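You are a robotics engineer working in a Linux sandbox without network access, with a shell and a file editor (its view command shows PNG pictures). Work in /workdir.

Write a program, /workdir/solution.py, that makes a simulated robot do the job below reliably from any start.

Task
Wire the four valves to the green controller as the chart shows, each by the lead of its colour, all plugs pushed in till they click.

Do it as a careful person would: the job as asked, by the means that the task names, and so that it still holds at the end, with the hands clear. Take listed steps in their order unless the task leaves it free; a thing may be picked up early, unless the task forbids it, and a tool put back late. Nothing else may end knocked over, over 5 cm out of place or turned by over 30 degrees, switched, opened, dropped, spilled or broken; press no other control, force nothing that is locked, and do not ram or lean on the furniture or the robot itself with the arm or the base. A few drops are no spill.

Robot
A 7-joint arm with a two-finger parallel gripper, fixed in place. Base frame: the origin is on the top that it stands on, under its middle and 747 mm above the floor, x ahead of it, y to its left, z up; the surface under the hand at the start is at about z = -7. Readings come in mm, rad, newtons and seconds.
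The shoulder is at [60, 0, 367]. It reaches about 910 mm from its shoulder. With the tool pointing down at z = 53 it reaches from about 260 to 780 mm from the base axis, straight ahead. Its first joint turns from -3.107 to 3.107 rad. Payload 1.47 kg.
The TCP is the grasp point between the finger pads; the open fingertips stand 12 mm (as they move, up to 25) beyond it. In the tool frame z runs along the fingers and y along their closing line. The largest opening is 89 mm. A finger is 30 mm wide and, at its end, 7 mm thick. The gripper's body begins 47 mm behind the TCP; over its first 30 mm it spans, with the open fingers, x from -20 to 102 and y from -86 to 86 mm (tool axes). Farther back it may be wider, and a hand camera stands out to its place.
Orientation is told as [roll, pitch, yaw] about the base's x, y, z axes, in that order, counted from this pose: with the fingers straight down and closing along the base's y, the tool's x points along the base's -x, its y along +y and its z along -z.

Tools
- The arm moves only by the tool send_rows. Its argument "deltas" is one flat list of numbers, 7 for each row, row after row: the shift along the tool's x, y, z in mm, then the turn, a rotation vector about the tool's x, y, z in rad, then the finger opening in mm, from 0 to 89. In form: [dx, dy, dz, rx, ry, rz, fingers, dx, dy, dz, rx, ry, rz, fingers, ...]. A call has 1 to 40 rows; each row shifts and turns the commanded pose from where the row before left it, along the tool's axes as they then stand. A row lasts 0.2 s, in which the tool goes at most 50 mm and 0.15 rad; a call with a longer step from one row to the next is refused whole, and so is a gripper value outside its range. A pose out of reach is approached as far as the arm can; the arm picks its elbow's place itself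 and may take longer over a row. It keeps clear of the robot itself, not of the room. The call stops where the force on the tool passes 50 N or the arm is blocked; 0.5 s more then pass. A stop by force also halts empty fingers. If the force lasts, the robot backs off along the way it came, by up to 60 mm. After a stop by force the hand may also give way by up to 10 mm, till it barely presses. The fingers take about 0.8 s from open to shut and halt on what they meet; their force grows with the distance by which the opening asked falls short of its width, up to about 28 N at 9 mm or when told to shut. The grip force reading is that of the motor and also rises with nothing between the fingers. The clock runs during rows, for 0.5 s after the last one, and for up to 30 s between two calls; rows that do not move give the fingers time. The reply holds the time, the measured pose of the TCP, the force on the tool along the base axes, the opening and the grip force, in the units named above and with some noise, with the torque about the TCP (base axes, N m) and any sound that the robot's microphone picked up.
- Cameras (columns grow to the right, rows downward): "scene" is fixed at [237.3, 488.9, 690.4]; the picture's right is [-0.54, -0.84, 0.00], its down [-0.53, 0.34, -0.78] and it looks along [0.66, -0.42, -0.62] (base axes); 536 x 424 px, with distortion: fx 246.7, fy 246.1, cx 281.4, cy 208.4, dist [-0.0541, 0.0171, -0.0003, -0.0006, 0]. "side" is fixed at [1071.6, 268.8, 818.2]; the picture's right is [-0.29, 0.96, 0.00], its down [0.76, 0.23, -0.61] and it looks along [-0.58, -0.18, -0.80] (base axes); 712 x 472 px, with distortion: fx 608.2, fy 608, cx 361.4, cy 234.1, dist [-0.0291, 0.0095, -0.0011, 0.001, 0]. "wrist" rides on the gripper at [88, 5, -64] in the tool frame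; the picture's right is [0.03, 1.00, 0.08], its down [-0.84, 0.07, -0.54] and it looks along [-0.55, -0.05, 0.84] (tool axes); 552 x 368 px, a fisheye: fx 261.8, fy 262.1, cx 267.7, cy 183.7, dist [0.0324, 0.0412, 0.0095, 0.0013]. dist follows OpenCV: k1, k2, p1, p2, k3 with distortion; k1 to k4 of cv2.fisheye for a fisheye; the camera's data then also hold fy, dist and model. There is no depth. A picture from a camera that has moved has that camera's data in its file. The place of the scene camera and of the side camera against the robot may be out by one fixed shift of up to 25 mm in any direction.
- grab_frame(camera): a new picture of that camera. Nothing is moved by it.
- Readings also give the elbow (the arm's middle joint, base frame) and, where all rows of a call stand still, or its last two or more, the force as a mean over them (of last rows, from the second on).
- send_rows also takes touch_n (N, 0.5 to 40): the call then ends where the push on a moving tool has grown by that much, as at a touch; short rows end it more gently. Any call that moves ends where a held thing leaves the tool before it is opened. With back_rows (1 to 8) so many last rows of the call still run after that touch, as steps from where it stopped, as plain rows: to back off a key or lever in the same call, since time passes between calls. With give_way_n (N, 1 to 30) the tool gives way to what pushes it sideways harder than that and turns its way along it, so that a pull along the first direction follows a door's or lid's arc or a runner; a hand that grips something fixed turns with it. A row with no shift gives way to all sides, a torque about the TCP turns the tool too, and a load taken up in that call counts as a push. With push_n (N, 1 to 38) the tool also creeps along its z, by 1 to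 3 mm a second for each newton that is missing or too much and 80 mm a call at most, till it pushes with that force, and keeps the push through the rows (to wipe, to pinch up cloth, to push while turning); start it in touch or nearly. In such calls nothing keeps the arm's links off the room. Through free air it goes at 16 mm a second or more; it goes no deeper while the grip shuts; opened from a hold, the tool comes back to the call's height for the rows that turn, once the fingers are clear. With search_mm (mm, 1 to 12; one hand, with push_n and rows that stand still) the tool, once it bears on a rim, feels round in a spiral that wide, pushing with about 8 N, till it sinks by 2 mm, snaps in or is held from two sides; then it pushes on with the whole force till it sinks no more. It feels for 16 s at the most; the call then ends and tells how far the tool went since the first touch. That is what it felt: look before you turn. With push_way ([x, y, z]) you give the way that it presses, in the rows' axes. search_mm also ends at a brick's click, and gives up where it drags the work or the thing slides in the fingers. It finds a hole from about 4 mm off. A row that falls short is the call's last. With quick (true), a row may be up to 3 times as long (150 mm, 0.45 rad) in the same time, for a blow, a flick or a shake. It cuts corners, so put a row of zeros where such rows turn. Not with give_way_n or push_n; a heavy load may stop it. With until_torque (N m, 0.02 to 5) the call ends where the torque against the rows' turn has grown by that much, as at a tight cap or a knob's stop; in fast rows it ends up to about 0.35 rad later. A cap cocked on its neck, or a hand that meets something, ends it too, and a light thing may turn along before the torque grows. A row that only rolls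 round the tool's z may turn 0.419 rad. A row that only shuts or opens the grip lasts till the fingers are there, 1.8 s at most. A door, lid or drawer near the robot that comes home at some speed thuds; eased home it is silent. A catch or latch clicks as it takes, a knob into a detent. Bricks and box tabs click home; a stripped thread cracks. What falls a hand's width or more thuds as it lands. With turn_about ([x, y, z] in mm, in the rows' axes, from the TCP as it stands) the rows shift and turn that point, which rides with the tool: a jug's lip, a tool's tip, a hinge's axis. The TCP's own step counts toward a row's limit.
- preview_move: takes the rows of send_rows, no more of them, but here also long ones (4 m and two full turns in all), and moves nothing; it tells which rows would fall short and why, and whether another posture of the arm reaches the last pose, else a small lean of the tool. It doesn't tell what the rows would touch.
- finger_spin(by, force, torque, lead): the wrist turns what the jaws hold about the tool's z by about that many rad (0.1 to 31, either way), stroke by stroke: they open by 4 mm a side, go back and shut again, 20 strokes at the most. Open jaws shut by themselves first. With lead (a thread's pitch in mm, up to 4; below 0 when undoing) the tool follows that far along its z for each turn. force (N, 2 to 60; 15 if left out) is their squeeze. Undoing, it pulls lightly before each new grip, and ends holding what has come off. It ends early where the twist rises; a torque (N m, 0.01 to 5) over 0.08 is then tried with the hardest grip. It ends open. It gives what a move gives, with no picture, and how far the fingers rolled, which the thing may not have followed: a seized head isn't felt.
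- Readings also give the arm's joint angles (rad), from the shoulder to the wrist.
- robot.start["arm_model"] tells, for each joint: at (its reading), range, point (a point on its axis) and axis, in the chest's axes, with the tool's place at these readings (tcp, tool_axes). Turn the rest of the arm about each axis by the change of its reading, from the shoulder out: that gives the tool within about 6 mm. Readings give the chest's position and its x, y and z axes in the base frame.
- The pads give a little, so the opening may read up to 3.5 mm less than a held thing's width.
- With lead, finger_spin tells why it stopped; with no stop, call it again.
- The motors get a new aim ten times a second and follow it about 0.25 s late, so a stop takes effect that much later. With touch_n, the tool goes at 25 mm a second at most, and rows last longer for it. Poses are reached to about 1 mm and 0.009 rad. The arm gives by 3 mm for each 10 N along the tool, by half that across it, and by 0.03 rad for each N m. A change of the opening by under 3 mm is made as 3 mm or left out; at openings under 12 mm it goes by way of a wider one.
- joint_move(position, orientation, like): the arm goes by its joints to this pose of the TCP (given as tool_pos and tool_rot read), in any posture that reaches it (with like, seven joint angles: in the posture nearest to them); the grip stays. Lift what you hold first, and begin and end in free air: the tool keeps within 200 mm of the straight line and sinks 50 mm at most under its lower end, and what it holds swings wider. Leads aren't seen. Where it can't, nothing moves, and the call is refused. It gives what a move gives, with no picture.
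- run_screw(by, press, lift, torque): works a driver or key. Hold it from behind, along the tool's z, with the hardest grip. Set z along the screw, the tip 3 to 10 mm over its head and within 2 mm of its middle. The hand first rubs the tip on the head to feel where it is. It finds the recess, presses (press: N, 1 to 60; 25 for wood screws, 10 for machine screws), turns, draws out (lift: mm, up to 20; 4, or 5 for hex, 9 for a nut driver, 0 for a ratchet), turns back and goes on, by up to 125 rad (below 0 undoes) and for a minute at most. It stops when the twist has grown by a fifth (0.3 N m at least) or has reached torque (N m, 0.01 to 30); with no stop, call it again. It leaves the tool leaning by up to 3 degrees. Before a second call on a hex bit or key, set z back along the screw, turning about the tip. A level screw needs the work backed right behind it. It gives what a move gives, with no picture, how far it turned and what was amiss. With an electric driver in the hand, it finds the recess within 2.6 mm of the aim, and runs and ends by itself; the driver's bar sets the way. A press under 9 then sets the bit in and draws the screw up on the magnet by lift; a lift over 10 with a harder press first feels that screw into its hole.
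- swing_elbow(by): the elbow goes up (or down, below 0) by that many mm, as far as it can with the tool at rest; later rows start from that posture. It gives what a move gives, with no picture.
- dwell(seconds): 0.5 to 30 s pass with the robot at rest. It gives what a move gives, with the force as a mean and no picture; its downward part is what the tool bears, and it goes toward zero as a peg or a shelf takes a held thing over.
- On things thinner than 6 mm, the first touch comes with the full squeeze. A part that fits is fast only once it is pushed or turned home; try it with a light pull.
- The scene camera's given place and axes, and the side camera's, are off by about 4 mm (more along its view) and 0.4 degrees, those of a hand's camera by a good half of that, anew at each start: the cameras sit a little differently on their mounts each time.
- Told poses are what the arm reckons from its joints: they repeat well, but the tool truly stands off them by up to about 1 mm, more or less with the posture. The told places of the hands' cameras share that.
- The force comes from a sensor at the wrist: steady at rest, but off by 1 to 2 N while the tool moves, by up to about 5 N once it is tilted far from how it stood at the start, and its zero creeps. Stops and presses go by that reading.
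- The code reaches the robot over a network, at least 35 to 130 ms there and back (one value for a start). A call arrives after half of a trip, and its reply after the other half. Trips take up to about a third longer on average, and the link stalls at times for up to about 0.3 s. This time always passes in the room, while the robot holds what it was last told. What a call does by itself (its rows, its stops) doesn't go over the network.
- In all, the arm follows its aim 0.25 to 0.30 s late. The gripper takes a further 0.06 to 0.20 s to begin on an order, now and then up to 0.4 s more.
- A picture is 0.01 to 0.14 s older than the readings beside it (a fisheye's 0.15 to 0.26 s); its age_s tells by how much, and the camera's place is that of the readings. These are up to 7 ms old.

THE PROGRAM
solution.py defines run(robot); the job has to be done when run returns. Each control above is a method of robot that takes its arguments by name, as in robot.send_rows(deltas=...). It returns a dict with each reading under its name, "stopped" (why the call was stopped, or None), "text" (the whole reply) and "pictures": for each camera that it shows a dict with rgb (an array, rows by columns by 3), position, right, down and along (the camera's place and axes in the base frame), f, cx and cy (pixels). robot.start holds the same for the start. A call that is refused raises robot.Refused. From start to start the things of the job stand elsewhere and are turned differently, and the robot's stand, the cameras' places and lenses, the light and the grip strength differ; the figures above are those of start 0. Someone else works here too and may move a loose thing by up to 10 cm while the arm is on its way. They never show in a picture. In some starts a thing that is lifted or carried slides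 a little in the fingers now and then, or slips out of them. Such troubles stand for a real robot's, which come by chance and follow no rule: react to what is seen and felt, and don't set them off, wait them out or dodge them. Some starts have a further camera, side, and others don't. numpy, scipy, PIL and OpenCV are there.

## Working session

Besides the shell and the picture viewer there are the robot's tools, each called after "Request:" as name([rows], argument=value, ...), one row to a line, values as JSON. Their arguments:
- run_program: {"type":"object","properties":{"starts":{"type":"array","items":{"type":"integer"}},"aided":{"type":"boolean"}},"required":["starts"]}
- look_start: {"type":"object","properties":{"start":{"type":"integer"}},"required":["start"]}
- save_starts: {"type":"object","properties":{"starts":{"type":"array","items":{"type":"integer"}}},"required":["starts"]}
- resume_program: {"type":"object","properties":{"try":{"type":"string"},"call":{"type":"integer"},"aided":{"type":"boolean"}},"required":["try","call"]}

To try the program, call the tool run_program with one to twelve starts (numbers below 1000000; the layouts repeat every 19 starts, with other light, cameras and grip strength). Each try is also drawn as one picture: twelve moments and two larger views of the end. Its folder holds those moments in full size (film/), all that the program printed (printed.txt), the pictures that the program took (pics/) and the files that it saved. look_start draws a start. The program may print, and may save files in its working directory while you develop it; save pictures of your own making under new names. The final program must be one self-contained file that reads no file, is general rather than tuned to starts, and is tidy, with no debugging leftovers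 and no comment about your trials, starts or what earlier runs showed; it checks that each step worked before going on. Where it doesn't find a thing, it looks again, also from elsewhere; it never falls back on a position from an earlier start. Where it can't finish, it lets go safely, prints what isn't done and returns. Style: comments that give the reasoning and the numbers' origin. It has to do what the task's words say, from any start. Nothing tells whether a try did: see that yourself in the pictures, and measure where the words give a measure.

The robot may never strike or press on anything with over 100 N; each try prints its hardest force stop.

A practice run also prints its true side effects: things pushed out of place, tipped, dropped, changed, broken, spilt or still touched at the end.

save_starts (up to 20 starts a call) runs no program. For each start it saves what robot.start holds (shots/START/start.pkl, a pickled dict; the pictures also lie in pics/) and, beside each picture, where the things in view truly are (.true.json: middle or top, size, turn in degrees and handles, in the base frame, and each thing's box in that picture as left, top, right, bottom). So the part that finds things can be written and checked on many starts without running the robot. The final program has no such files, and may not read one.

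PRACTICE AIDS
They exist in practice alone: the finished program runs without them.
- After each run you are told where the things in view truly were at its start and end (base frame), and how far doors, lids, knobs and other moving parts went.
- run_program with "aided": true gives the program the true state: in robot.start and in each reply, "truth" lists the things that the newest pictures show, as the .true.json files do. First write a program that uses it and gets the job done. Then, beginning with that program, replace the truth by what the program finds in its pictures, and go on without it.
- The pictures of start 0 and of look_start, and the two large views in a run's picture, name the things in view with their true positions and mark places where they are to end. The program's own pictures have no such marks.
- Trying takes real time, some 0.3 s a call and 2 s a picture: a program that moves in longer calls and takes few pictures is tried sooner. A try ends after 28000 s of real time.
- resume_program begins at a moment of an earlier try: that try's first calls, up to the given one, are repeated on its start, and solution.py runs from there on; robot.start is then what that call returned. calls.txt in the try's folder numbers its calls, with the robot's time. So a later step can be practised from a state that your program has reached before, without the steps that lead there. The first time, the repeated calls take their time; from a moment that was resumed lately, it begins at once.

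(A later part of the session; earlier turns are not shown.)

```bash
cd /workdir && cat src/h_job.py
```

```text
# --------------------------------------------------------------------- job

SNAG = 5.0            # a carried lead pulls with under 1 N, and the reading strays by about 2
GRIP_HOLDS = 28.0     # at more, a plug slides between the pads
HARDEST_PUSH = 42.0   # push fits take up to about 35 N
HARDEST_PULL = 20.0   # on a cord; one that has caught in a fold comes out sideways at 12 to 18 N
RELEASED = 21.0       # an opening that frees a plug and still keeps off its neighbours
# How to feel for a socket: degrees to tip the plug and mm to go aside.  The pads centre a plug sideways, but
# the cord's weight may have tipped it between them, and 6 degrees move the pin's end by 3 mm.
PROBES = ((0, 0), (-6, 0), (6, 0), (-12, 0), (12, 0), (-3, 2.6), (-3, -2.6), (3, -2.6), (3, 2.6))
MOST_ROUNDS = 80      # of looking and acting; eight are the least
CHART_IN_PLACE = 20.0   # well inside the 50 mm allowed, and well over the 7 mm to which it is seen
PATIENCE = 24         # rounds without a click, after which the job is given up


def backed_off(seat, by=60.0):
    """Drawn back along the fingers, till a seated plug's cord is out from between them."""
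    return seat.shifted(-by * seat.axes[:, 2])


class Job:
    def __init__(self, robot):
        self.arm = Arm(robot)
        self.board = self.chart = self.chart_at_first = self.wiring = None
        self.table_heights = []   # as seen, and as felt at each grasp
        self.clicked = set()    # sockets whose plug has clicked and has been seen there since
        self.way_back = []      # poses that lead to where the held thing was taken
        self.way_out = []       # and those that lead up from there
        self.stalled = 0        # rounds since the last click
        self.tried = defaultdict(list)   # by colour, the places where a plug was to be laid in these rounds
        self.misses = dict.fromkeys(COLOURS, 0)   # grasps of its plug since that was last laid out
        self.caught = {}        # by colour, the end of the chart in which a cord has caught
        self.pulls = 0          # tries at freeing one

    # ---- looking

    def over_board(self, along, outward, up, turn, lean):
        return Pose(self.board.point(along, outward, up), self.board.heading + deg(turn), deg(lean))

    @property
    def middle(self):
        """High over the leads: where each round begins."""
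        return self.over_board(80, -150, 250, 0, 0)

    def look_from(self, *where):
        pose = self.over_board(*where)
        while self.chart and pose.place[2] < 350 and grazes(self.chart, self.arm.pose, pose):
            pose = pose.shifted(10 * UP)
        while slack(pose) < 25:
            pose = pose.shifted(5 * unit((SHOULDER - pose.place) * FLAT))
        self.arm.feel(pose)   # a view from short of there serves as well
        return self.arm.look()

    def untwist(self, pose):
        """Elbow up and wrist straight: from there the hand can turn furthest both ways."""
        self.arm.swing(pose, [heading_of(pose.place - SHOULDER), 0.0, 0.0, 2.0, 0.0, 1.2, -np.pi / 2])

    def measure_board(self):
        arm = self.arm
        arm.go(arm.pose.shifted((400 - arm.place[2]) * UP))
        for place in ([480.0, 120, 380], [480.0, 220, 380], [540.0, 40, 380], [420.0, 160, 320]):
            self.untwist(Pose(np.array(place), np.pi / 2, deg(8)))
            rough = find_socket_pattern(arm.look())
            if rough is None:
                continue
            self.board = Board(rough)
            # The hand turns and leans widely, which sets the camera's own error apart from the sockets' places.
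            views = [self.look_from(*where) for where in (
                (190, -55, 140, 0, 15), (0, -55, 140, 0, 15), (-160, -40, 140, 0, 12), (-150, 0, 160, 20, -25),
                (120, 0, 160, 20, -25), (160, -20, 160, 70, 20), (-40, 0, 160, -70, 5))]
            try:
                sockets, arm.mount_error = fit_sockets(views, rough)
            except Trouble as trouble:
                print(f"Looking again: {trouble}.")
                continue
            self.board = Board(sockets)
            self.table_heights = [self.board.origin[2]]
            return views
        raise Trouble("the valve board was not found")

    def chart_views(self):
        """Views towards the chart, which faces the board across the leads; each is taken only when it is asked for."""
        for along, outward in ((30, -150), (130, -170), (-70, -170), (30, -60)):
            yield self.look_from(along, outward, 250, 0, -50)

    def read_chart(self, board_views):
        for view in self.chart_views():
            self.chart = find_chart(view, self.board.origin[2])
            try:
                if self.chart:
                    return read_wiring(self.chart, view, self.board, board_views)
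            except Trouble as trouble:
                print(f"Looking again: {trouble}.")
        raise Trouble("the chart could not be read")

    def follow_chart(self):
        """The chart stands loose, so its place is checked before the hand goes near it."""
        self.arm.opening = OPEN
        self.arm.feel(self.middle)
        self.untwist(self.middle)
        for view in self.chart_views():
            chart = self.chart if self.chart.still_there(view) else find_chart(view, self.board.origin[2])
            if chart:
                self.chart = chart
                return

    def survey(self):
        views = [self.look_from(along, outward, 250, 0, 25)
                 for along, outward in ((-110, -150), (-170, -300), (220, -300), (130, -150))]
        self.arm.go(self.middle)
        scene = Scene(views, self.board, self.chart, np.median(self.table_heights))
        if any(len(scene.loose[colour]) < len(self.open_sockets(colour)) for colour in COLOURS):
            # A finger or a cord hides a plug.  With the hand turned towards either end they hide other places.
            views += [self.look_from(along, outward, 250, turn, 35) for along, outward, turn in (
                (-30, -200, 70), (-110, -290, 70), (170, -290, -70), (70, -200, -70))]
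            self.arm.go(self.middle)
            self.untwist(self.middle)
            scene = Scene(views, self.board, self.chart, np.median(self.table_heights))
        return scene

    def plugs_seen(self):
        """For each socket, how much of a plug of the right colour is seen to stand in it, from the labels' side."""
        self.arm.go(self.over_board(0, -60, 250, 0, 0))
        views = [self.look_from(along, 20, 210, 20, -30) for along in (-210, -140, -20, 110)]
        self.arm.go(self.over_board(0, -100, 280, 0, 0))
        shares = {}
        for colour, sockets in self.wiring.items():
            for index in sockets:
                body = self.board.sockets[index] + np.outer(np.arange(2.0, PLUG_LENGTH - 3), UP)[None]
                shares[index] = np.mean([view.sample(body, view.colours[colour]) > PLUG_COLOUR
                                         for view in views if view.shows(body).all()] or 0)
        return shares

    # ---- taking hold and letting go

    def reaches(self, grasp, *then):
        return self.arm.can_go(replace(self.arm.pose, heading=grasp.heading), *grasp.way_out[::-1], grasp.pose, *then)

    def approach(self, grasp):
        """Come down with shut fingers, so that no loop of cord gets between them, and look."""
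        _, hover, gate = grasp.way_out
        self.arm.opening = 0.0
        # Turned first, while the elbow is still ahead of the shoulder; else the first joint winds up to its limit.
        self.arm.go(replace(self.arm.pose, heading=gate.heading), gate)
        self.arm.go(hover, step=15)
        return self.arm.look()

    def close_on(self, scene, grasp):
        """Feel down to the table, come off it again, and shut."""
        arm = self.arm
        self.way_out = grasp.way_out
        arm.go(grasp.way_out[0], touch=SNAG)
        arm.fingers(grasp.opening)
        if not arm.feel(grasp.pose.shifted(5 * UP), grasp.pose.shifted(-3 * UP), touch=4, step=2):
            early = arm.place[2] - grasp.pose.place[2]
            if early > CORD_WIDTH + 1:
                raise Trouble("a finger landed on something")
            if abs(grasp.corner[2] + early - scene.table) < CORD_WIDTH - 1:   # any more is a cord under a finger
                self.table_heights.append(grasp.corner[2] + early)
        arm.nudge(0.8 * UP)
        self.way_back = [arm.pose.shifted(3 * UP)]
        arm.fingers(0)

    def carry(self, *poses):
        for pose in poses:
            self.arm.go(pose, touch=SNAG)
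            self.way_back.insert(0, pose)

    def let_go(self):
        """Lay down what is still held where it was taken, and lift the hand clear."""
        arm = self.arm
        if self.way_back and arm.width > 1:
            arm.feel(*self.way_back, touch=2 * SNAG)
        arm.fingers(max(arm.opening, arm.width + 6, 16))
        if self.way_out and np.linalg.norm((arm.place - self.way_out[0].place) * FLAT) < 10:
            arm.feel(*(pose for pose in self.way_out[:2] if pose.place[2] > arm.place[2]), touch=SNAG)
        self.way_back, self.way_out = [], []
        if arm.place[2] < 170:
            above = arm.pose.shifted(30 * UP)
            arm.feel(above, Pose(within_reach(arm.place, 200), above.heading, 0.0), touch=2 * SNAG)

    def take_plug(self, scene, plug, grasp):
        """Take the plug, and tell how it sits in the tool frame."""
        arm = self.arm
        view = self.approach(grasp)
        outline = outline_at(view, plug.colour, plug.middle)
        if outline is None:
            raise Trouble(f"the {plug.colour} plug is no longer where it was seen")
        middle = view.at_height(view.pixel(view.origin + outline.ray), plug.middle[2])
        normal, aside = np.cross(outline.ray, outline.way), np.cross(UP, plug.way)
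        way = unit(plug.way - (plug.way @ normal) / (aside @ normal) * aside)   # swung round into the outline's plane
        if np.linalg.norm(middle - plug.middle) > 8 or way @ plug.way < 0.96:
            raise Trouble(f"the {plug.colour} plug has moved")
        self.close_on(scene, scene.plug_grasp(Plug(plug.colour, middle, way), grasp.lean, grasp.opening, grasp.side))
        if abs(arm.width - 2 * scene.radius) > 1.5:
            raise Trouble(f"the fingers closed to {arm.width:.1f} mm, which is not just a plug")
        middle = middle + (np.median(self.table_heights) - scene.table) * UP
        return Plug(plug.colour, (middle - arm.place) @ arm.axes * [1, 0, 1], unit(way @ arm.axes * [1, 0, 1]))

    def take_cord(self, scene, hold, grasp):
        arm, colour, steps = self.arm, hold.plug.colour, np.arange(-4.0, 5)
        view = self.approach(grasp)
        if view.sample(grid(hold.place, EAST, NORTH, steps, steps), view.colours[colour]).max() < PLUG_COLOUR:
            raise Trouble(f"the {colour} cord is no longer where it was seen")
        self.close_on(scene, grasp)
        if not self.holds_one_cord():
            raise Trouble(f"the fingers closed to {arm.width:.1f} mm, which is not one cord")

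    def holds_one_cord(self):
        return 1 < self.arm.width < 1.4 * CORD_WIDTH

    def put_down(self, drop):
        self.arm.feel(drop.pose, touch=3)   # a plug that hangs close to the fingers meets the table before them
        self.way_back, self.way_out = [], drop.way_out
        self.let_go()

    def in_room(self, held):
        return Plug(held.colour, self.arm.place + self.arm.axes @ held.middle, self.arm.axes @ held.way)

    def as_seen(self, held, view):
        """The held plug, moved along itself to where the camera sees it."""
        arm, scale = self.arm, self.board.scale
        face = face_ahead(view, self.in_room(held), PLUG_WIDTH * scale / 2)
        if face is None or abs(face - PLUG_LENGTH * scale / 2) > 7 or arm.width < PLUG_WIDTH * scale - 2:
            raise Trouble(f"the {held.colour} plug has slipped in the fingers")
        return replace(held, middle=held.middle + (face - PLUG_LENGTH * scale / 2) * held.way)

    # ---- moving a plug to a better place

    def lay_ways(self, scene, holds, other_end, choosy):
        """Grasps on the cord, each with a way that lifts the plug, swings it over a free place and draws it out there."""
        for hold in holds:
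            grasps = list(scene.cord_grasps(hold, choosy))
            layings = scene.best_layings(hold, other_end, self.tried[hold.plug.colour]) if grasps else []
            hanging = min(hold.length, 160)   # lifted any higher, the cord would swing its other plug round
            lift = (20 + 0.7 * hanging) * UP
            for grasp in grasps:
                for laying in layings:
                    drop = Grasp(scene.setting_down(hold, laying.place), grasp.heading - grasp.skew + laying.turn,
                                 grasp.lean / 2, min(grasp.opening, 26.0))
                    poses = [grasp.pose.shifted(np.maximum(lift - (hold.place[2] - scene.table) * UP, 0)),
                             drop.pose.shifted(lift + 0.5 * hanging * unit(laying.plug.middle - laying.place)), drop.pose]
                    if scene.has_room(drop) and all(scene.clearance(pose, CORD_WIDTH) > 4
                                                    for pose in steps_through(poses, 20.0, 0.2)):
                        yield hold, laying, grasp, poses, drop
                        break

    def lay_out(self, scene, holds, other_end, choosy):
        for hold, laying, grasp, poses, drop in self.lay_ways(scene, holds, other_end, choosy):
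            if self.reaches(grasp, *poses):
                self.tried[hold.plug.colour].append(laying.plug.middle)
                self.take_cord(scene, hold, grasp)
                self.carry(*poses[:2], drop.pose.shifted(20 * UP))
                self.put_down(drop)
                return True
        return False

    # ---- plugging in

    def way_in(self, seat, index, higher=0.0):
        """Finished leads loop 150 mm out from the board and 130 high.  The way keeps outside them, then goes over
        them and comes in from the labels' side, so that none is pushed ahead and ends up under the plug."""
        socket, outward = self.board.sockets[index], self.board.outward
        beyond = seat.shifted((25 + higher / 3) * outward)
        return [Pose(within_reach(socket - 200 * outward, 225 + higher), seat.heading, 0.0),
                beyond.shifted((165 + higher - socket[2]) * UP), beyond.shifted(25 * UP), seat.shifted(25 * UP)]

    def way_to_socket(self, held, grasp, index):
        """The pose in which the held plug's face rests on the socket, and the way to above it."""
        arm, board = self.arm, self.board
        socket, gate = board.sockets[index], grasp.way_out[2]
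        face = held.middle + held.way * PLUG_LENGTH * board.scale / 2
        # A wrist that has rolled over to lean far out has to roll back as it rights itself; one that has not, must not.
        early = deg([35, 0] if arm.joints[4] > 1.5 else [0, 35])
        for turn, first in itertools.product(deg([0, 20, 35, 50, -20]), early):
< truncated lines 276-308 >
...   break
            arm.nudge(centring() - 1.5 * UP)
        for _ in range(5):
            if arm.force[2] - rest[2] > 4:
                arm.nudge(centring() + 0.35 * (arm.force[2] - rest[2]) * UP)
        return outcome

    def insert(self, index, seat):
        """Push the held plug in; True if it clicks.  The socket takes a pin that is up to 2 mm off, else feel around."""
        arm = self.arm
        between_pads = self.board.sockets[index] + 20 * UP
        for tip, aside in PROBES:
            goal = seat.tipped(deg(tip), between_pads).shifted(aside * seat.axes[:, 1])
            if goal.lean < deg(-60):   # the camera would near the table
                continue
            above = goal.shifted((PIN_LENGTH + 6) * UP)
            arm.go(above, touch=SNAG)
            arm.feel(goal.shifted((PIN_LENGTH + 1) * UP), touch=2, step=2)
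            outcome = self.press(goal.place, gripped=True)
            if outcome == "part way" and not self.pin_is_caught():
                raise Trouble("the plug has slid in the fingers beside its socket")
            if outcome != "on the rim":
                return outcome == "home"
            arm.go(above, step=5)
        raise Trouble("the pin does not go into the socket")

    def pin_is_caught(self):
        """A pin in its socket lets the hand follow a sideways shift by a fifth.  A loose one must not be let go here."""
        arm, places = self.arm, []
        aside = arm.axes[:, 1]
        for shift in (2.5, -5.0, 2.5):
            arm.nudge(shift * aside)
            places.append(arm.place @ aside)
        return places[0] - places[1] < 2.2

    def press_by_shoulder(self, index, heading):
        """With the fingertips on the plug's back, either side of its cord, the push does not hang on friction."""
        arm = self.arm
        goal = Pose(self.board.sockets[index] + (PLUG_LENGTH * self.board.scale + FINGER_REACH) * UP, heading, 0.0)
        arm.go(goal.shifted((PIN_LENGTH + 2) * UP), touch=SNAG)
        arm.fingers(CORD_WIDTH + 2)
        outcome = self.press(goal.place, gripped=False)
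        arm.nudge(2 * UP)
        arm.fingers(RELEASED)
        return outcome == "home"

    def finish_plug(self, index, seat, home):
        """Let go of a plug that stands in its socket, press it home if it is not, and draw the hand away."""
        arm = self.arm
        self.way_back = []
        arm.fingers(RELEASED)
        if home or any(self.press_by_shoulder(index, seat.heading) for _ in range(2)):
            self.clicked.add(index)
        arm.go(backed_off(seat), touch=SNAG)
        arm.go(Pose(within_reach(arm.place, 240), seat.heading, 0.0), step=15)
        if index not in self.clicked:
            raise Trouble("the plug did not click")

    def look_with_pin_clear(self, held, seat, index):
        """A view from over the socket.  If a loop has caught on the pin after all, go back and come in higher."""
        view, back = self.arm.look(), self.way_in(seat, index)[-2::-1]
        for higher in (50, 100):
            again = back + self.way_in(seat, index, higher)
            if cord_hides_pin(view, self.in_room(held)) and self.arm.can_go(*again):
                self.arm.go(*again, touch=SNAG)
                view = self.arm.look()
        return view

    def plug_in(self, scene, plug, grasp, index):
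        held = self.take_plug(scene, plug, grasp)
        self.carry(*grasp.way_out[:2])
        held = self.as_seen(held, self.arm.look())
        seat, way = self.way_to_socket(held, grasp, index)
        self.carry(*way)
        slid = self.as_seen(held, self.look_with_pin_clear(held, seat, index)).middle - held.middle
        seat = seat.shifted(-seat.axes @ slid)
        self.finish_plug(index, seat, self.insert(index, seat))

    def press_again(self, index):
        """Go back to a plug that stands in its socket but may not be home."""
        seat = Pose(self.board.sockets[index] + PLUG_LENGTH * UP, self.board.heading + deg(20), deg(-33))
        seat = seat.shifted(-FINGER_REACH * seat.axes[:, 2])
        self.arm.opening = RELEASED
        self.arm.go(Pose(within_reach(backed_off(seat).place, 240), seat.heading, 0.0))
        self.arm.go(backed_off(seat), seat, touch=SNAG)
        self.finish_plug(index, seat, False)

    # ---- a cord that has caught in the chart

    @property
    def chart_moved(self):
        return np.linalg.norm(self.chart.middle - self.chart_at_first.middle)

    def anchor(self, colour):
        """Of a caught lead's sockets, the one from which the cord pulls towards the fold's open end."""
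        return max(self.wiring[colour], key=lambda index: self.caught[colour] * self.chart.right @ self.board.sockets[index])

    def swing_over(self, pose):
        """By the joints, which keeps the elbow off the walls; and in short legs, which keeps the way straight."""
        for step in self.arm.pose.steps_to(pose, 200.0, 1.0):
            self.untwist(step)

    def push_chart(self, start, goal, opening, hardest):
        """Come down beside the chart and push it towards `goal`; False if something still holds it in the end.
        It slides at under 2 N.  More is a taut cord: then the push may go further, and ends when that lets go."""
        arm, way = self.arm, unit((goal - start.place) * FLAT)
        above, over_chart = start.shifted(220 * UP), self.middle.shifted(140 * UP)
        arm.opening = opening
        arm.go(over_chart)
        self.swing_over(above)
        try:
            arm.go(start, touch=SNAG)
            rest, loads, taut = arm.force, [], False
            for _ in range(150):   # by steps, since the first knock would pass for a touch
                arm.nudge((1.5 if taut else 3.0) * way + 0.2 * (start.place - arm.place) * UP)
                loads.append((rest - arm.force) @ way)
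                taut = max(loads) > SNAG
                let_go = taut and max(loads[-7:]) < SNAG   # a cord that has only slid a little comes taut again
                if let_go or loads[-1] > hardest or (arm.place - goal) @ way > 35 * taut:
                    break
            arm.feel(arm.pose.shifted(-30 * way), step=10)
        finally:
            arm.feel(arm.pose.shifted((above.place - arm.place) * UP), touch=2 * SNAG)
            self.swing_over(over_chart)
        self.follow_chart()
        return loads[-1] < SNAG

    def pull_free(self, side, socket):
        """A pull at the cord would only drag the chart along.  So a socket holds the cord, and the fingers, astride
        the chart's corner, push that away.  At a slant of under 50 degrees the cord slips out at the fold's end."""
        chart, first = self.chart, self.chart_at_first
        goal = socket - (socket - first.foot) @ first.front * (first.front + side * first.right / np.tan(deg(48)))
        heading = heading_of(chart.front) + side * deg(45)
        place = chart.corner(side) + 12 * level(heading) + (FINGER_REACH + 10) * UP   # the fingertips pass over cords
        return self.push_chart(Pose(place, heading, 0.0), goal, 2 * FINGER_HALF, HARDEST_PULL)

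    def free_caught_cord(self):
        """As soon as a socket holds it.  If it has not dragged the chart along by then, it was not caught after all."""
        for colour, side in list(self.caught.items()):
            index = self.anchor(colour)
            if index in self.clicked and self.chart_moved > CHART_IN_PLACE:
                while self.pulls < 3:
                    self.pulls += 1
                    if self.pull_free(side, self.board.sockets[index]):
                        break
                del self.caught[colour]
                self.press_again(index)   # the pull may have raised the plug

    def slide_chart_back(self):
        """Freeing a cord shifts the chart sideways.  Pushed over the middle of its base, it slides back without turning."""
        for side in (-1, 1) * 2:
            edge, inward = self.chart.on_side(side), -side * self.chart.right
            by = (self.chart_at_first.middle - self.chart.middle) @ inward
            if CHART_IN_PLACE < by < 150:   # any further off, the hand has no room beside it
                # So turned and leaning, the camera clears the face, and the wrist whatever stands behind it.
                start = Pose(edge - (FINGER_HALF + 20) * inward, untwisted(heading_of(inward) - side * deg(25)), deg(35))
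                self.push_chart(start, edge + (by - FINGER_HALF) * inward, 0.0, SNAG)

    # ---- the whole job

    def open_sockets(self, colour):
        return [index for index in self.wiring[colour] if index not in self.clicked]

    def pairs(self, scene, colour):
        """The lead's loose plugs, each with its socket; first the one that drags the other least."""
        board, sockets = self.board, self.open_sockets(colour)
        plugs = sorted(scene.loose[colour][:len(sockets)], key=lambda plug: plug.middle @ board.along)
        if len(plugs) < 2:
            return [(plug, min(sockets, key=lambda i: np.linalg.norm(board.sockets[i] - plug.middle))) for plug in plugs]
        spans = [np.linalg.norm(board.sockets[i] - other.middle) for i, other in zip(sockets, plugs[::-1])]
        return [(plugs[i], sockets[i]) for i in np.argsort(spans)]

    def next_pairs(self, scene, colour):
        """A caught lead begins with the plug that lies in front of the chart."""
        pairs, side = self.pairs(scene, colour), self.caught.get(colour)
        return [(plug, self.anchor(colour)) for plug, _ in pairs
                if side and side * self.chart.right @ (plug.middle - self.chart.corner(side)) < 0] or pairs

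    def ends(self, scene, colour):
        """The lead's plugs, as far as they are seen loose or known to be seated."""
        return [plug for plug, _ in self.pairs(scene, colour)] + [
            Plug(colour, self.board.sockets[index] + PLUG_LENGTH / 2 * UP, -UP, seated=True)
            for index in self.wiring[colour] if index in self.clicked]

    def try_pressing(self, scene, colour):
        """A plug that is neither loose nor has clicked may stand in its socket."""
        if len(self.ends(scene, colour)) == 2 or self.misses[colour] >= 2:
            return False
        seen = self.plugs_seen()
        index = max(self.open_sockets(colour), key=seen.get)
        if seen[index] < 0.9:   # a plug that only lies there does not fill the place from all sides
            return False
        self.misses[colour] += 1
        self.press_again(index)
        return True

    def try_plugging(self, scene, pairs, choosy):
        for plug, index in pairs:
            if self.misses[plug.colour] >= 2:   # then it is laid anew first
                continue
            for grasp in filter(self.reaches, scene.plug_grasps(plug, choosy)):
                self.misses[plug.colour] += 1
                self.plug_in(scene, plug, grasp, index)
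                return True
        return False

    def try_laying(self, scene, pairs, choosy):
        for plug, _ in pairs:
            self.misses[plug.colour] = 0
            other_end = next((end for end in self.ends(scene, plug.colour) if end is not plug), None)
            if self.lay_out(scene, scene.holds_behind(plug, choosy), other_end, choosy):
                return True
        return False

    def try_drawing_out(self, scene, colour):
        """A plug that is hidden or shut in is drawn out by the cord, which is followed from its other end."""
        return any(self.lay_out(scene, scene.holds_beyond(end), end, False) for end in self.ends(scene, colour)[-1:])

    def act(self, scene, colours):
        """Do the best thing that can be done: for the first lead, if that is easy; else whatever gets a plug in."""
        if self.stalled < PATIENCE / 3:   # a caught lead waits till the others are out of the way
            colours = [colour for colour in colours if colour not in self.caught] or colours
        if self.try_pressing(scene, colours[0]):
            return
        pairs = [self.next_pairs(scene, colour) for colour in colours]
        if self.stalled < 2 and (self.try_plugging(scene, pairs[0][:1 + self.stalled], choosy=True)
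                                 or self.try_laying(scene, pairs[0][:1], choosy=True)):
            return
        if self.try_plugging(scene, itertools.chain(*pairs), choosy=False):
            return
        for colour, its_pairs in zip(colours, pairs):
            if self.try_laying(scene, its_pairs, choosy=False) or self.try_drawing_out(scene, colour):
                return
        raise Trouble("no lead can be taken as it lies")

    def wire(self):
        order, everything = [], set(range(len(self.board.sockets)))
        for _ in range(MOST_ROUNDS):
            before = set(self.clicked)
            try:
                self.follow_chart()
                self.free_caught_cord()
                scene = self.survey()
                if not order:
                    self.caught = scene.caught_in_chart()
                    # Finished leads loop out over the table, so the plugs that lie nearest to the board go first.
                    order = sorted(COLOURS, key=lambda colour: min(
                        (self.board.distance(plug.middle) for plug in scene.loose[colour]), default=np.inf))
                # A lead that gives trouble for four rounds waits for the next, which may be in its way.
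                self.act(scene, np.roll(list(filter(self.open_sockets, order)), -(self.stalled // 4)).tolist())
            except Trouble as trouble:
                print(f"Looking again: {trouble}.")
                self.let_go()
            self.stalled += 1
            for index in self.clicked - before:
                order.sort(key=lambda colour: index not in self.wiring[colour])   # its other end comes next
                self.stalled = self.misses[order[0]] = 0
                self.tried.clear()
            if self.clicked == everything:
                self.clicked = {index for index, share in self.plugs_seen().items() if share > 0.3}   # cords hide parts
            if self.clicked == everything or self.stalled == PATIENCE:
                return

    def do(self):
        self.wiring = self.read_chart(self.measure_board())
        self.chart_at_first = self.chart
        self.wire()
        self.follow_chart()
        if self.pulls:
            self.slide_chart_back()

    def report(self):
        left = [colour for colour in COLOURS if self.wiring is None or self.open_sockets(colour)]
        print(f"Not done: these leads are not plugged in at both ends: {', '.join(left)}." if left else
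              "All eight plugs have clicked and are seen in their sockets.")
        if self.wiring and self.chart_moved > 50:
            print(f"Not done: the chart stands {self.chart_moved:.0f} mm from its place.")


def run(robot):
    job = Job(robot)
    try:
        job.do()
    except (Trouble, robot.Refused) as trouble:
        print(f"Stopping: {trouble}.")
        job.let_go()
    job.report()
```

```bash
cd /workdir && sed -n 270,312p src/h_job.py; cat src/g_plan.py
```

```text
        arm, board = self.arm, self.board
        socket, gate = board.sockets[index], grasp.way_out[2]
        face = held.middle + held.way * PLUG_LENGTH * board.scale / 2
        # A wrist that has rolled over to lean far out has to roll back as it rights itself; one that has not, must not.
        early = deg([35, 0] if arm.joints[4] > 1.5 else [0, 35])
        for turn, first in itertools.product(deg([0, 20, 35, 50, -20]), early):
            seat = Pose(socket, board.heading + turn, -np.arctan2(held.way[0], held.way[2]))
            seat = seat.shifted(-seat.axes @ face)
            way = [Pose(gate.place - 40 * UP, gate.heading + first, grasp.lean / 3), *self.way_in(seat, index)]
            if arm.can_go(*way[:2]) and arm.can_go(*way, seat.shifted(-10 * UP), backed_off(seat, 70)):
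                return seat, way
        raise Trouble("no way to the socket was found")

    def press(self, goal, gripped):
        """Push straight down, step by step, and ease off again.  Tells how far the plug has come."""
        arm = self.arm
        rest, clicks, outcome = arm.force, arm.clicks, "part way"
        loads, heights = [], []

        def centring():
            """Under load the arm strays sideways.  A gripped plug tells that as a force, 1 N for each 0.15 mm."""
            return (0.15 * (arm.force - rest) if gripped else 0.8 * (goal - arm.place)) * FLAT

        for _ in range(30):
            load, off = arm.force[2] - rest[2], arm.place - goal
            loads.append(max([load, *loads]))
            heights.append(off[2])
            sunk = np.interp(4.0, loads, heights) - off[2]
            if arm.clicks > clicks:
                arm.nudge(-1.5 * UP)   # the click comes just before the bottom
                left = arm.place[2] - goal[2]
                # It sinks by 2.5 mm or more as it clicks, unless something lies under it.
                outcome = "home" if gripped or left < 0.8 or sunk + off[2] - left > 1.8 else "held up"
            elif gripped and load > 10 and sunk < min(0.14 * (load - 5), 2.5):
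                outcome = "on the rim"   # in a socket it sinks by about 0.25 mm for each newton
            elif not gripped and load > HARDEST_PUSH and off[2] < 0.8:
                outcome = "home"   # it had clicked unheard: before its click a plug stands 2 to 3 mm higher
            if outcome != "part way" or load > (GRIP_HOLDS if gripped else HARDEST_PUSH) or off[2] < -2:
                break
            arm.nudge(centring() - 1.5 * UP)
        for _ in range(5):
            if arm.force[2] - rest[2] > 4:
                arm.nudge(centring() + 0.35 * (arm.force[2] - rest[2]) * UP)
# ---------------------------------------------------------------- planning

# Boxes round the robot's foot, its stand and its first link.
STAND = np.array([[(-125, -125, -20), (125, 125, 60)], [(-200, -130, 60), (137, 215, 100)],
                  [(-10, -70, 100), (130, 70, 430)]])
CARRYING = 110.0   # a cord held up to this far from its plug carries it; from further back it drags it
FINGER_REACH, FINGER_HALF, FINGER_THICK = 25.0, 15.0, 7.0   # of nearly shut fingers, from the TCP


def hand_balls(pose, opening):
    """Middles and radii of balls that fill the hand and wrist, as measured in pictures of the robot."""
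    pad = opening / 2
    side = [(x, pad + 3.5, z, 4) for x in (-11.5, 0, 11.5) for z in (21.5, 12, 0, -12)]
    side += [(x, pad + y, z, r) for x in (-7, 7) for y, z, r in ((8, -5, 6), (11, -21, 9), (26, -36, 10), (38, -46, 12))]
    side += [(0, 32, -64, 22)]
    balls = side + [(x, -y, z, r) for x, y, z, r in side]
    balls += [(0, 0, -62, 22), (0, 0, -100, 42), (0, 0, -140, 42), (0, 0, -190, 48), (-38, 0, -118, 26),
              (55, 0, -90, 20), (95, 0, -78, 32), (0, 0, -WRIST_BACK, 60)]
    # The arm picks its own posture.  Only while the fingers point away from the robot may the wrist hang low.
    away = pose.axes[:, 2] @ ((pose.place - SHOULDER) * FLAT) > 0
    balls += [(WRIST_ASIDE * np.cos(a), WRIST_ASIDE * np.sin(a), -WRIST_BACK, 50)
              for a in deg(np.arange(-180, 180, 45) if away else np.arange(-90, 91, 45))]
    balls = np.array(balls)
    return pose.place + balls[:, :3] @ pose.axes.T, balls[:, 3]


def grazes(chart, pose, goal):
    """Whether the open hand would come near the chart on its way."""
    balls = (hand_balls(step, OPEN) for step in pose.steps_to(goal, 40.0, 0.4))
    return any(np.min(chart.distance(middles) - radii) < 15 for middles, radii in balls)


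def within_reach(place, z):
    """The nearest place at this height that the upright hand reaches with ease (its limits are 200 and 720 mm)."""
    out = (place - SHOULDER) * FLAT
    x, y, _ = SHOULDER + unit(out) * np.clip(np.linalg.norm(out), 290, 620)
    return np.array([max(x, 330.0), y, z])   # with the hand further back, the elbow swings out to the wall behind


def untwisted(heading):
    """This heading, counted the short way round from the board.  A plug that keeps to that leaves its cord untwisted."""
    return np.pi / 2 + wrap(heading - np.pi / 2)


@dataclass
class Grasp:
    corner: np.ndarray   # where the fingers' lowest edge comes
    heading: float
    lean: float
    opening: float
    side: int = 0        # along the closing line, from where the hand comes and to where it leaves
    clear: float = 18.0  # the height at which it does so: just over a lying plug
    skew: float = 0.0    # by how much the fingers turn a cord as they shut

    @property
    def pose(self):
        pose = Pose(self.corner, self.heading, self.lean)
        return pose.shifted(-pose.axes @ [-FINGER_HALF * np.sign(self.lean), 0, FINGER_REACH])

    @property
    def way_out(self):
        """Just clear; aside, so that the camera sees past the fingers; upright above all cords."""
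        pose = self.pose
        gate = within_reach(pose.place - 130 * np.sin(self.lean) * level(self.heading), max(pose.place[2] + 60, 190))
        return [pose.shifted(self.clear * UP), pose.shifted(55 * UP + 40 * self.side * pose.axes[:, 1]),
                Pose(gate, self.heading, 0.0)]


@dataclass
class Hold:
    """A place on a cord by which a plug can be moved."""
    place: np.ndarray
    way: np.ndarray   # of the cord there, towards the plug
    length: float     # of the cord from there to the plug
    plug: Plug


@dataclass
class Laying:
    """Where to put a hold down, by how much to turn it, and how the plug should then lie."""
    place: np.ndarray
    turn: float
    plug: Plug


class Scene:
    """What one round of views shows of the leads, and the grasps that this allows."""

    def __init__(self, views, board, chart, table):
        self.board, self.chart, self.table = board, chart, table
        self.radius = PLUG_WIDTH * board.scale / 2
        self.loose, self.cords = {}, {}
        for view in views:
            chart.blank_out(view)
        for colour in COLOURS:
            cord = trace_cord(views, colour, table)
            self.cords[colour] = cord[board.distance(cord) > 4] if colour == "green" else cord   # the board is partly green
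            self.loose[colour] = [self._settled(plug) for plug in find_plugs(views, colour, board) if self._is_loose(plug)][:2]

    def _is_loose(self, plug):
        """Not in a socket; and, anywhere but on the bare table, told from other coloured things by its cord."""
        if np.linalg.norm(self.board.sockets + PLUG_LENGTH / 2 * UP - plug.middle, axis=1).min() < 20:
            return False
        if self.board.distance(plug.middle) > 2 and plug.middle[2] < self.table + PLUG_WIDTH:
            return True
        cord_start = plug.middle - (PLUG_LENGTH + BOOT_LENGTH) * plug.way
        return np.sum(np.linalg.norm(self.cords[plug.colour] - cord_start, axis=1) < 12) > 5

    def _settled(self, plug):
        """Height is seen to 4 mm and pitch to 0.06 rad.  Within that, a plug lies flat, or has one end on the table."""
        way = plug.way if abs(plug.way[2]) > 0.06 else unit(plug.way * FLAT)
        raised = plug.middle[2] - self.table - self.radius * np.hypot(*way[:2]) - PLUG_LENGTH / 2 * abs(way[2])
        return Plug(plug.colour, plug.middle - (raised if raised < 4 else 1) * UP, way)

    def caught_in_chart(self):
        """For each lead that runs into the fold at the chart's foot and comes out at its side: at which end."""
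        chart, caught = self.chart, {}
        for (colour, cord), side in itertools.product(self.cords.items(), (-1, 1)):
            off = cord[cord[:, 2] < self.table + 5 * CORD_WIDTH] - chart.corner(side)
            out, ahead = side * off @ chart.right, off @ chart.front
            goes_in, comes_out, goes_round = (points.sum() > 10 for points in (   # fewer are stray ones
                (np.abs(out + 22) < 28) & (np.abs(ahead) < 15),
                (np.abs(out - 25) < 25) & (np.abs(ahead + 40) < 28),
                (np.abs(out + 10) < 5) & (np.abs(ahead) < 20)))
            if goes_in and comes_out and not goes_round:
                caught[colour] = side
        return caught

    def others(self, colour):
        """Points on the other leads, and up to 3 mm beside their plugs: a finger that grazes one may wedge on it."""
        points = [self.cords[other] for other in COLOURS if other != colour]
        points += [grid(plug.middle, plug.way, np.cross(UP, plug.way), np.arange(-18.0, 19, 3),
                        np.arange(-10.0, 11, 2.5)).reshape(-1, 3)
                   for other in COLOURS if other != colour for plug in self.loose[other]]
        return np.vstack(points)

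    def clearance(self, pose, opening):
        """The hand's distance from all that is hard."""
        middles, radii = hand_balls(pose, opening)
        plugs = [(socket - 10, socket + [10, 10, 50]) for socket in self.board.sockets]
        return np.min(np.min([self.board.distance(middles), box_distance(middles, [*STAND, *plugs]),
                              self.chart.distance(middles) - 8], axis=0) - radii)   # the chart is known to 7 mm

    def has_room(self, grasp):
        return (self.clearance(grasp.pose, grasp.opening) > 2 and
                all(self.clearance(pose, PLUG_WIDTH) > 4 for pose in steps_through(grasp.way_out, 20.0, 0.2)))

    def brushes_loop(self, grasp, colour):
        """Whether the hand would meet a finished lead: these stand out from the board in loops, well off the table."""
        points = self.others(colour)
        loops = cKDTree(points[points[:, 2] > self.table + 25])
        balls = (hand_balls(pose, PLUG_WIDTH) for pose in steps_through([grasp.pose, *grasp.way_out], 20.0, 0.2))
        return any(loops.query_ball_point(middles, radii, return_length=True).max() > 5 for middles, radii in balls)

    def jaws_clear(self, grasp, colour):
        """Whether the fingers would neither land on nor close over another lead, or another part of this one."""
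        pose, own = grasp.pose, self.cords[colour]
        own = own[np.abs((own - pose.place) @ pose.axes[:, 1]) > self.radius]
        points = np.vstack([self.others(colour), own]) - pose.place
        local = (points - np.arange(0.0, 19, 6)[:, None, None] * UP) @ pose.axes
        reach = np.array([FINGER_HALF, grasp.opening / 2 + FINGER_THICK, FINGER_REACH]) + CORD_WIDTH / 2
        return (np.all(np.abs(local) < reach, axis=2) & (local[..., 2] > -10)).any(0).sum() < 3

    def usable(self, grasps, colour, choosy):
        for grasp in grasps:
            away = -1 if grasp.pose.axes[:, 1] @ self.board.outward > 0 else 1
            sides = (replace(grasp, side=side) for side in (away, -away) if self.jaws_clear(grasp, colour))
            yield from itertools.islice((g for g in sides if self.has_room(g)
                                         and not (choosy and self.brushes_loop(g, colour))), 1)

    def plug_grasp(self, plug, lean, opening, side=0):
        """The fingers' leading corner stays 2.5 mm behind the plug's face, or it would land on the socket first."""
        slant = np.pi / 2 - lean + np.arcsin(plug.way[2])
        back = 2 * FINGER_HALF * np.sin(slant) + 2.5 - PLUG_LENGTH * self.board.scale / 2
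        return Grasp(plug.middle - back * plug.way - self.radius * UP, untwisted(heading_of(plug.way)), lean, opening, side)

    def plug_grasps(self, plug, choosy):
        """Grasps from which the plug can go straight into a socket.  At over 57 degrees the wrist nears the table."""
        pitch = np.arcsin(plug.way[2])
        leans = deg([57, 50, 43]) + min(pitch, 0) if -0.6 < pitch < 0.25 else []
        return self.usable((self.plug_grasp(plug, lean, 2 * self.radius + play) for lean in leans for play in (12, 7)),
                           plug.colour, choosy)

    def follow_cord(self, colour, place, way):
        """Step along a cord: the places on it, each with the way onward and the length up to there."""
        cord, length = self.cords[colour], 0.0
        while length < LEAD_LENGTH:
            far = np.linalg.norm(cord - place, axis=1)
            onward = (far > 10) & (far < 60) & ((cord - place) @ way > 0.4 * far)   # also across a gap
            if not onward.any():
                return
            nearest = cord[onward][far[onward].argmin()]
            further = np.median(cord[onward & (np.linalg.norm(cord - nearest, axis=1) < 9)], axis=0)
            length += np.linalg.norm(further - place)
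            place, way = further, unit(further - place)
            yield place, way, length

    def holds_behind(self, plug, choosy):
        """Holds on the cord behind a plug, the nearest first."""
        boot = PLUG_LENGTH / 2 + BOOT_LENGTH
        return [Hold(place, -way, boot + length, plug)
                for place, way, length in self.follow_cord(plug.colour, plug.middle - boot * plug.way, -plug.way)
                if FINGER_HALF < length < (CARRYING if choosy else 300) - boot]

    def holds_beyond(self, end):
        """Holds for the lead's other plug, which is taken to lie where the cord is last seen."""
        cord, bend = self.cords[end.colour], end.middle - 40 * end.way
        if len(cord) == 0:
            return []
        # The arch over a seated plug is seldom traced, so the cord is picked up beyond it.
        way = -self.board.outward if end.seated else -end.way
        first = cord[np.linalg.norm(cord - bend - 50 * way, axis=1).argmin()]
        before = 40 + np.linalg.norm(first - bend)
        steps = list(self.follow_cord(end.colour, first, unit(first - bend)))
        return [Hold(place, way, LEAD_LENGTH - before - length, Plug(end.colour, *steps[-1][:2]))
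                for place, way, length in steps[:-2][::-1] if before + length > 180]

    def cord_grasps(self, hold, choosy):
        """Grasps across the cord, with the camera at either side.  Leaning ones reach further, skew ones round things."""
        corner = hold.place * FLAT + max(hold.place[2] - 12, self.table) * UP
        hands = [(0, 0, 0), (180, 0, 0), (0, 25, 0), (180, -25, 0), (0, 50, 0)]
        if not choosy:
            hands += [(0, lean, skew) for lean in (25, 40) for skew in (-35, 35)]
        # A cord in the air is less well known, and it climbs across the fingers' width.
        opening, clear = (26.0, 45.0) if hold.place[2] > self.table + 15 else (16.0, 22.0)
        grasps = (Grasp(corner, untwisted(heading_of(hold.way) + turn) + skew, lean,
                        opening + 2 * FINGER_HALF * abs(np.tan(skew)), clear=clear, skew=skew)
                  for turn, lean, skew in deg(hands) if abs(hold.way[2]) < 0.8)
        return self.usable(grasps, hold.plug.colour, choosy)

    def setting_down(self, hold, place):
        """Where the fingertips let go of a cord: on the table, but above any plug that they might land on."""
        plugs = [plug for plugs in self.loose.values() for plug in plugs if plug is not hold.plug]
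        return place + (PLUG_WIDTH + 3) * UP * any(np.linalg.norm(plug.middle - place) < 70 for plug in plugs)

    def layings(self, hold):
        """What can be done with a hold, for places all over the table between the board and the chart."""
        plug, out = hold.plug, (hold.plug.middle - hold.place) * FLAT
        for along, outward in itertools.product(range(-230, 280, 40), range(-140, -340, -20)):
            place = self.board.point(along, outward, 0) * FLAT + self.table * UP
            if hold.length > CARRYING:   # the plug trails behind
                way = unit((plug.middle - place) * FLAT)
                middle = place + np.linalg.norm(out) * way + self.radius * UP
                if (plug.middle - middle) @ way > 50:
                    yield Laying(place, wrap(heading_of(way) - heading_of(hold.way)), Plug(plug.colour, middle, way))
            elif abs(along) > 100:   # the short piece of cord keeps its bends; the plug is to point along the board
                way = np.sign(along) * self.board.along
                turn = untwisted(heading_of(way)) - untwisted(heading_of(plug.way))
                yield Laying(place - rotation(turn * UP) @ out, turn, Plug(plug.colour, place + self.radius * UP, way))

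    def best_layings(self, hold, other_end, tried):
        """Those that leave the most room round the plug for the least moving, with the lead neither taut nor coiled."""
        others, rated = cKDTree(self.others(hold.plug.colour) * FLAT), []
        for laying in self.layings(hold):
            plug = laying.plug
            grasp = self.plug_grasp(plug, deg(50), 26.0)
            room = self.clearance(grasp.pose, grasp.opening)
            if (room < 5 and hold.length <= CARRYING) or pulls_taut(hold, laying.place, other_end):
                continue
            free = others.query(plug.middle * FLAT - np.outer([0, 20, 40], plug.way))[0].min()
            span = np.linalg.norm(plug.middle - other_end.middle) if other_end and not other_end.seated else np.inf
            # All is reckoned in mm of moving.
            cost = (np.linalg.norm(plug.middle - hold.plug.middle) + 100 * abs(laying.turn) + 3 * max(0, 300 - span)
                    + 200 * self.brushes_loop(grasp, plug.colour) - 10 * min(free, 35) - 6 * min(room, 40)
                    + 1.5 * sum(max(0, 160 - np.linalg.norm(plug.middle - place)) for place in tried))
            rated.append((cost, laying))
        return [laying for _, laying in sorted(rated, key=lambda entry: entry[0])[:12]]


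def pulls_taut(hold, place, other_end):
    """Whether the cord would tug at its seated end, from which it rises straight for 40 mm.  60 mm are kept to spare."""
    return (other_end is not None and other_end.seated
            and np.linalg.norm(place - other_end.middle - 40 * UP) > LEAD_LENGTH - hold.length - 60)
```

```bash
cd /workdir && cat src/a_geom.py src/b_arm.py
```

```text
"""Wire four valves to the controller as the chart shows.

The sockets face up and the plugs lie flat, so each plug has to be turned by a
right angle.  The hand takes it leaning far forward over its cord and then
leans back until the pin points down.  All measuring is done with the wrist
camera, whose mounting error is worked out from views of the eight sockets.

Lengths are in mm, forces in N, angles in rad; places are in the base frame.
"""
import itertools
from collections import defaultdict
from dataclasses import dataclass, replace

import cv2
import numpy as np
from scipy import ndimage
from scipy.optimize import least_squares, linear_sum_assignment
from scipy.spatial import cKDTree
from scipy.spatial.transform import Rotation

deg = np.radians
UP = np.array([0.0, 0.0, 1.0])
FLAT = 1 - UP                               # times a vector, its level part
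FINGERS_DOWN = np.diag([-1.0, 1.0, -1.0])   # the tool's axes at roll = pitch = yaw = 0
COLOURS = ("red", "yellow", "green", "blue")


class Trouble(Exception):
    """A step did not have the effect that it should have had."""


# ---------------------------------------------------------------- geometry

def unit(v):
    v = np.asarray(v, float)
    return v / np.linalg.norm(v, axis=-1, keepdims=True)


def level(heading):
    """The level unit vector with this heading."""
    return np.array([np.cos(heading), np.sin(heading), 0.0])


def heading_of(v):
    return float(np.arctan2(v[1], v[0]))


def wrap(angle):
    return (angle + np.pi) % (2 * np.pi) - np.pi


def rotation(vector):
    return cv2.Rodrigues(np.asarray(vector, float))[0]


def turn_of(matrix):
    return Rotation.from_matrix(matrix).as_rotvec()


@dataclass
class Pose:
    """The TCP's place, with the camera towards `heading` and the fingers leaning that way from straight down."""
    place: np.ndarray
    heading: float   # not wrapped, so that it also tells which way round the wrist turns
    lean: float

    @property
    def axes(self):
        ahead = level(self.heading)
        z = ahead * np.sin(self.lean) - UP * np.cos(self.lean)
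        x = ahead * np.cos(self.lean) + UP * np.sin(self.lean)
        return np.column_stack([x, np.cross(z, x), z])

    def shifted(self, by):
        return Pose(self.place + by, self.heading, self.lean)

    def tipped(self, by, about):
        """Leaning that much more, with the point `about` kept in its place."""
        tipped = Pose(about, self.heading, self.lean + by)
        return tipped.shifted(tipped.axes @ ((self.place - about) @ self.axes))

    def steps_to(self, goal, mm, rad):
        """Even steps to another pose, none longer than given."""
        shift, turn, tip = goal.place - self.place, goal.heading - self.heading, goal.lean - self.lean
        count = int(np.ceil(max(np.linalg.norm(shift) / mm, np.hypot(turn, tip) / rad, 1)))
        return [Pose(self.place + part * shift, self.heading + part * turn, self.lean + part * tip)
                for part in np.arange(1, count + 1) / count]


def steps_through(poses, mm, rad):
    return [step for pose, goal in zip(poses, poses[1:]) for step in pose.steps_to(goal, mm, rad)]


def box_distance(points, boxes):
    """The distance of points from the nearest of some boxes, each given by its lowest and highest corner."""
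    return np.min([np.linalg.norm(points - np.clip(points, low, high), axis=-1) for low, high in boxes], axis=0)


def grid(origin, across, along, cols, rows):
    """Points of a plane, laid out like the pixels of a picture."""
    return origin + cols[None, :, None] * across + rows[:, None, None] * along


def meet(origins, rays):
    """The point nearest to all rays."""
    across = [np.eye(3) - np.outer(r, r) for r in rays]
    return np.linalg.lstsq(sum(across), sum(a @ o for a, o in zip(across, origins)), rcond=None)[0]


class View:
    """A wrist picture with the fisheye camera that took it."""

    def __init__(self, picture, tcp, tool_axes):
        self.rgb = np.asarray(picture["rgb"], np.float32)
        self.colours, self.brightness = colour_strengths(self.rgb)
        self.tcp, self.tool_axes = tcp, tool_axes
        self.told_origin = np.array(picture["position"], float)
        self.told_axes = np.column_stack([picture["right"], picture["down"], picture["along"]])
        self.origin, self.axes = self.told_origin, self.told_axes
        self.focal = np.array([picture["f"], picture["fy"]], float)
        self.middle = np.array([picture["cx"], picture["cy"]]) - 0.5   # counted from the first pixel's middle
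        self.dist = np.array(picture["dist"], float)

    def remount(self, error):
        """Correct the told pose by the mounting error: a shift and a turn in the tool frame."""
        self.origin = self.told_origin + self.tool_axes @ error[:3]
        self.axes = rotation(self.tool_axes @ error[3:]) @ self.told_axes
        return self

    def _bend(self, angle):
        return angle * np.polyval([*self.dist[::-1], 1.0], angle * angle)

    def pixel(self, points):
        local = (np.asarray(points, float) - self.origin) @ self.axes
        radius = np.hypot(local[..., 0], local[..., 1]) + 1e-9
        scale = self._bend(np.arctan2(radius, local[..., 2])) / radius
        return self.middle + self.focal * local[..., :2] * scale[..., None]

    def ray(self, pixels):
        flat = (np.asarray(pixels, float) - self.middle) / self.focal
        radius = np.linalg.norm(flat, axis=-1, keepdims=True) + 1e-9
        angles = np.linspace(0.0, 1.5, 600)
        angle = np.interp(radius, self._bend(angles), angles)
        return np.concatenate([flat / radius * np.sin(angle), np.cos(angle)], -1) @ self.axes.T

    def at_height(self, pixels, z):
        ray = self.ray(pixels)
        return self.origin + ray * ((z - self.origin[2]) / ray[..., 2])[..., None]

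    def shows(self, points, margin=3):
        pixel = self.pixel(points)
        size = np.array(self.rgb.shape[1::-1])
        return np.all((pixel >= margin) & (pixel <= size - 1 - margin), axis=-1)

    def open_fingers(self):
        """A mask of what the wide open fingers cover."""
        mask = np.zeros(self.rgb.shape[:2], np.uint8)
        for side in (-1, 1):
            corners = np.array(list(itertools.product((-15.5, 15.5), (44 * side, 53 * side), (12.5, -30))))
            pixels = self.pixel(self.tcp + corners @ self.tool_axes.T)
            cv2.fillConvexPoly(mask, cv2.convexHull(pixels.round().astype(np.int32)), 1)
        return mask

    def sample(self, points, image=None):
        """The picture (or an image made from it) at a grid of points in the room."""
        pixel = self.pixel(points).astype(np.float32)
        image = self.rgb if image is None else image
        return cv2.remap(image, pixel[..., 0], pixel[..., 1], cv2.INTER_LINEAR)


# --------------------------------------------------------------------- arm

ROW_MM, ROW_RAD, ROWS_A_CALL = 45.0, 0.13, 40   # just inside the limits of send_rows
OPEN = 89.0
SHOULDER = np.array([60.0, 0.0, 367.0])
WRIST_BACK, WRIST_ASIDE, ARM_LENGTH = 247.0, 76.0, 649.0   # from the TCP and from the shoulder, by the arm's model


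def slack(pose):
    """How far the arm is from being straight.  An elbow that passes through straight does not come back by rows."""
    x, y, z = (pose.place - SHOULDER) @ pose.axes
    return ARM_LENGTH - np.hypot(np.hypot(x, y) - WRIST_ASIDE, z - WRIST_BACK)


class Arm:
    """Moves to poses given in the base frame, and keeps the newest readings."""

    def __init__(self, robot):
        self.robot = robot
        self.mount_error = np.zeros(6)
        self.opening = OPEN
        self.clicks = 0
        self.pose = Pose(np.zeros(3), 0.0, 0.0)
        self._read(robot.start)

    def _read(self, reply, way=()):
        self.reply = reply
        self.place = np.array(reply["tool_pos"], float)
        self.axes = Rotation.from_euler("xyz", reply["tool_rot"]).as_matrix() @ FINGERS_DOWN
        self.force = np.array(reply.get("mean force", reply["ft_force"]), float)
        self.width = float(reply["gripper_width"])
        self.joints = np.array(reply["joint angles"], float)
        self.heard = " ".join(line for line in reply["text"].splitlines() if line.startswith("heard"))
        self.clicks += "snap" in self.heard or "click" in self.heard
        near = min(way, key=lambda pose: np.abs(pose.axes - self.axes).sum(), default=self.pose).heading
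        heading = near + wrap(heading_of(np.cross(UP, self.axes[:, 1])) - near)
        self.pose = Pose(self.place, heading, np.arctan2(self.axes[2, 0], -self.axes[2, 2]))

    def _rows(self, way):
        rows, place, axes = [], self.place, self.axes
        askew = turn_of(self.pose.axes.T @ axes)   # any sideways tilt is taken out bit by bit
        for pose in way:
            askew = askew * max(0.0, 1 - 0.015 / (np.linalg.norm(askew) + 1e-9))
            goal = pose.axes @ rotation(askew)
            rows.append([*(axes.T @ (pose.place - place)), *turn_of(axes.T @ goal), self.opening])
            place, axes = pose.place, goal
        return rows

    def _send(self, rows, way=(), touch=None):
        rows = rows + [[0.0] * 6 + [self.opening]] * 2   # the arm lags; two still rows also give a mean force
        options = {} if touch is None else {"touch_n": float(touch)}
        for first in range(0, len(rows), ROWS_A_CALL):
            deltas = np.ravel(rows[first:first + ROWS_A_CALL]).tolist()
            self._read(self.robot.send_rows(deltas=deltas, **options), way)
            if self.reply["stopped"]:
                return False
        return True

    def feel(self, *poses, touch=None, step=ROW_MM):
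        """Go through these poses.  False where a touch or anything else stopped the tool."""
        if any(slack(pose) < 7 for pose in poses):
            raise Trouble("that is out of reach")
        way = steps_through([self.pose, *poses], step, ROW_RAD)
        return self._send(self._rows(way), way, touch)

    def go(self, *poses, **how):
        if not self.feel(*poses, **how) or np.linalg.norm(self.place - poses[-1].place) > 10:
            raise Trouble(f"the hand did not get through ({self.reply['stopped']})")

    def nudge(self, shift):
        """Shift the commanded place, which under load is not the measured one."""
        self._send([[*(self.axes.T @ shift), 0.0, 0.0, 0.0, self.opening]])

    def fingers(self, opening):
        self.opening = min(float(opening), OPEN)
        self.nudge(np.zeros(3))

    def can_go(self, *poses):
        """The preview is asked in rows as fine as it takes: in long ones it may find a posture that the arm misses."""
        if min(map(slack, poses)) < 25:
            return False
        ways = (steps_through([self.pose, *poses], ROW_MM * times, ROW_RAD * times) for times in itertools.count(1))
        rows = self._rows(next(way for way in ways if len(way) <= ROWS_A_CALL))
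        return "would fall short" not in self.robot.preview_move(deltas=np.ravel(rows).tolist())["text"]

    def swing(self, pose, like):
        """Go by the joints into the posture nearest to `like`."""
        angles = Rotation.from_matrix(pose.axes @ FINGERS_DOWN).as_euler("xyz")
        try:
            self._read(self.robot.joint_move(position=pose.place.tolist(), orientation=angles.tolist(), like=like), [pose])
        except self.robot.Refused:
            self.go(pose)
        if self.reply["stopped"]:
            raise Trouble(f"the arm did not get through ({self.reply['stopped']})")

    def look(self):
        self._read(self.robot.dwell(seconds=0.5))   # a picture is up to 0.26 s old, and the arm sways a little
        picture = self.robot.grab_frame(camera="wrist")["pictures"]["wrist"]
        return View(picture, self.place, self.axes).remount(self.mount_error)
```

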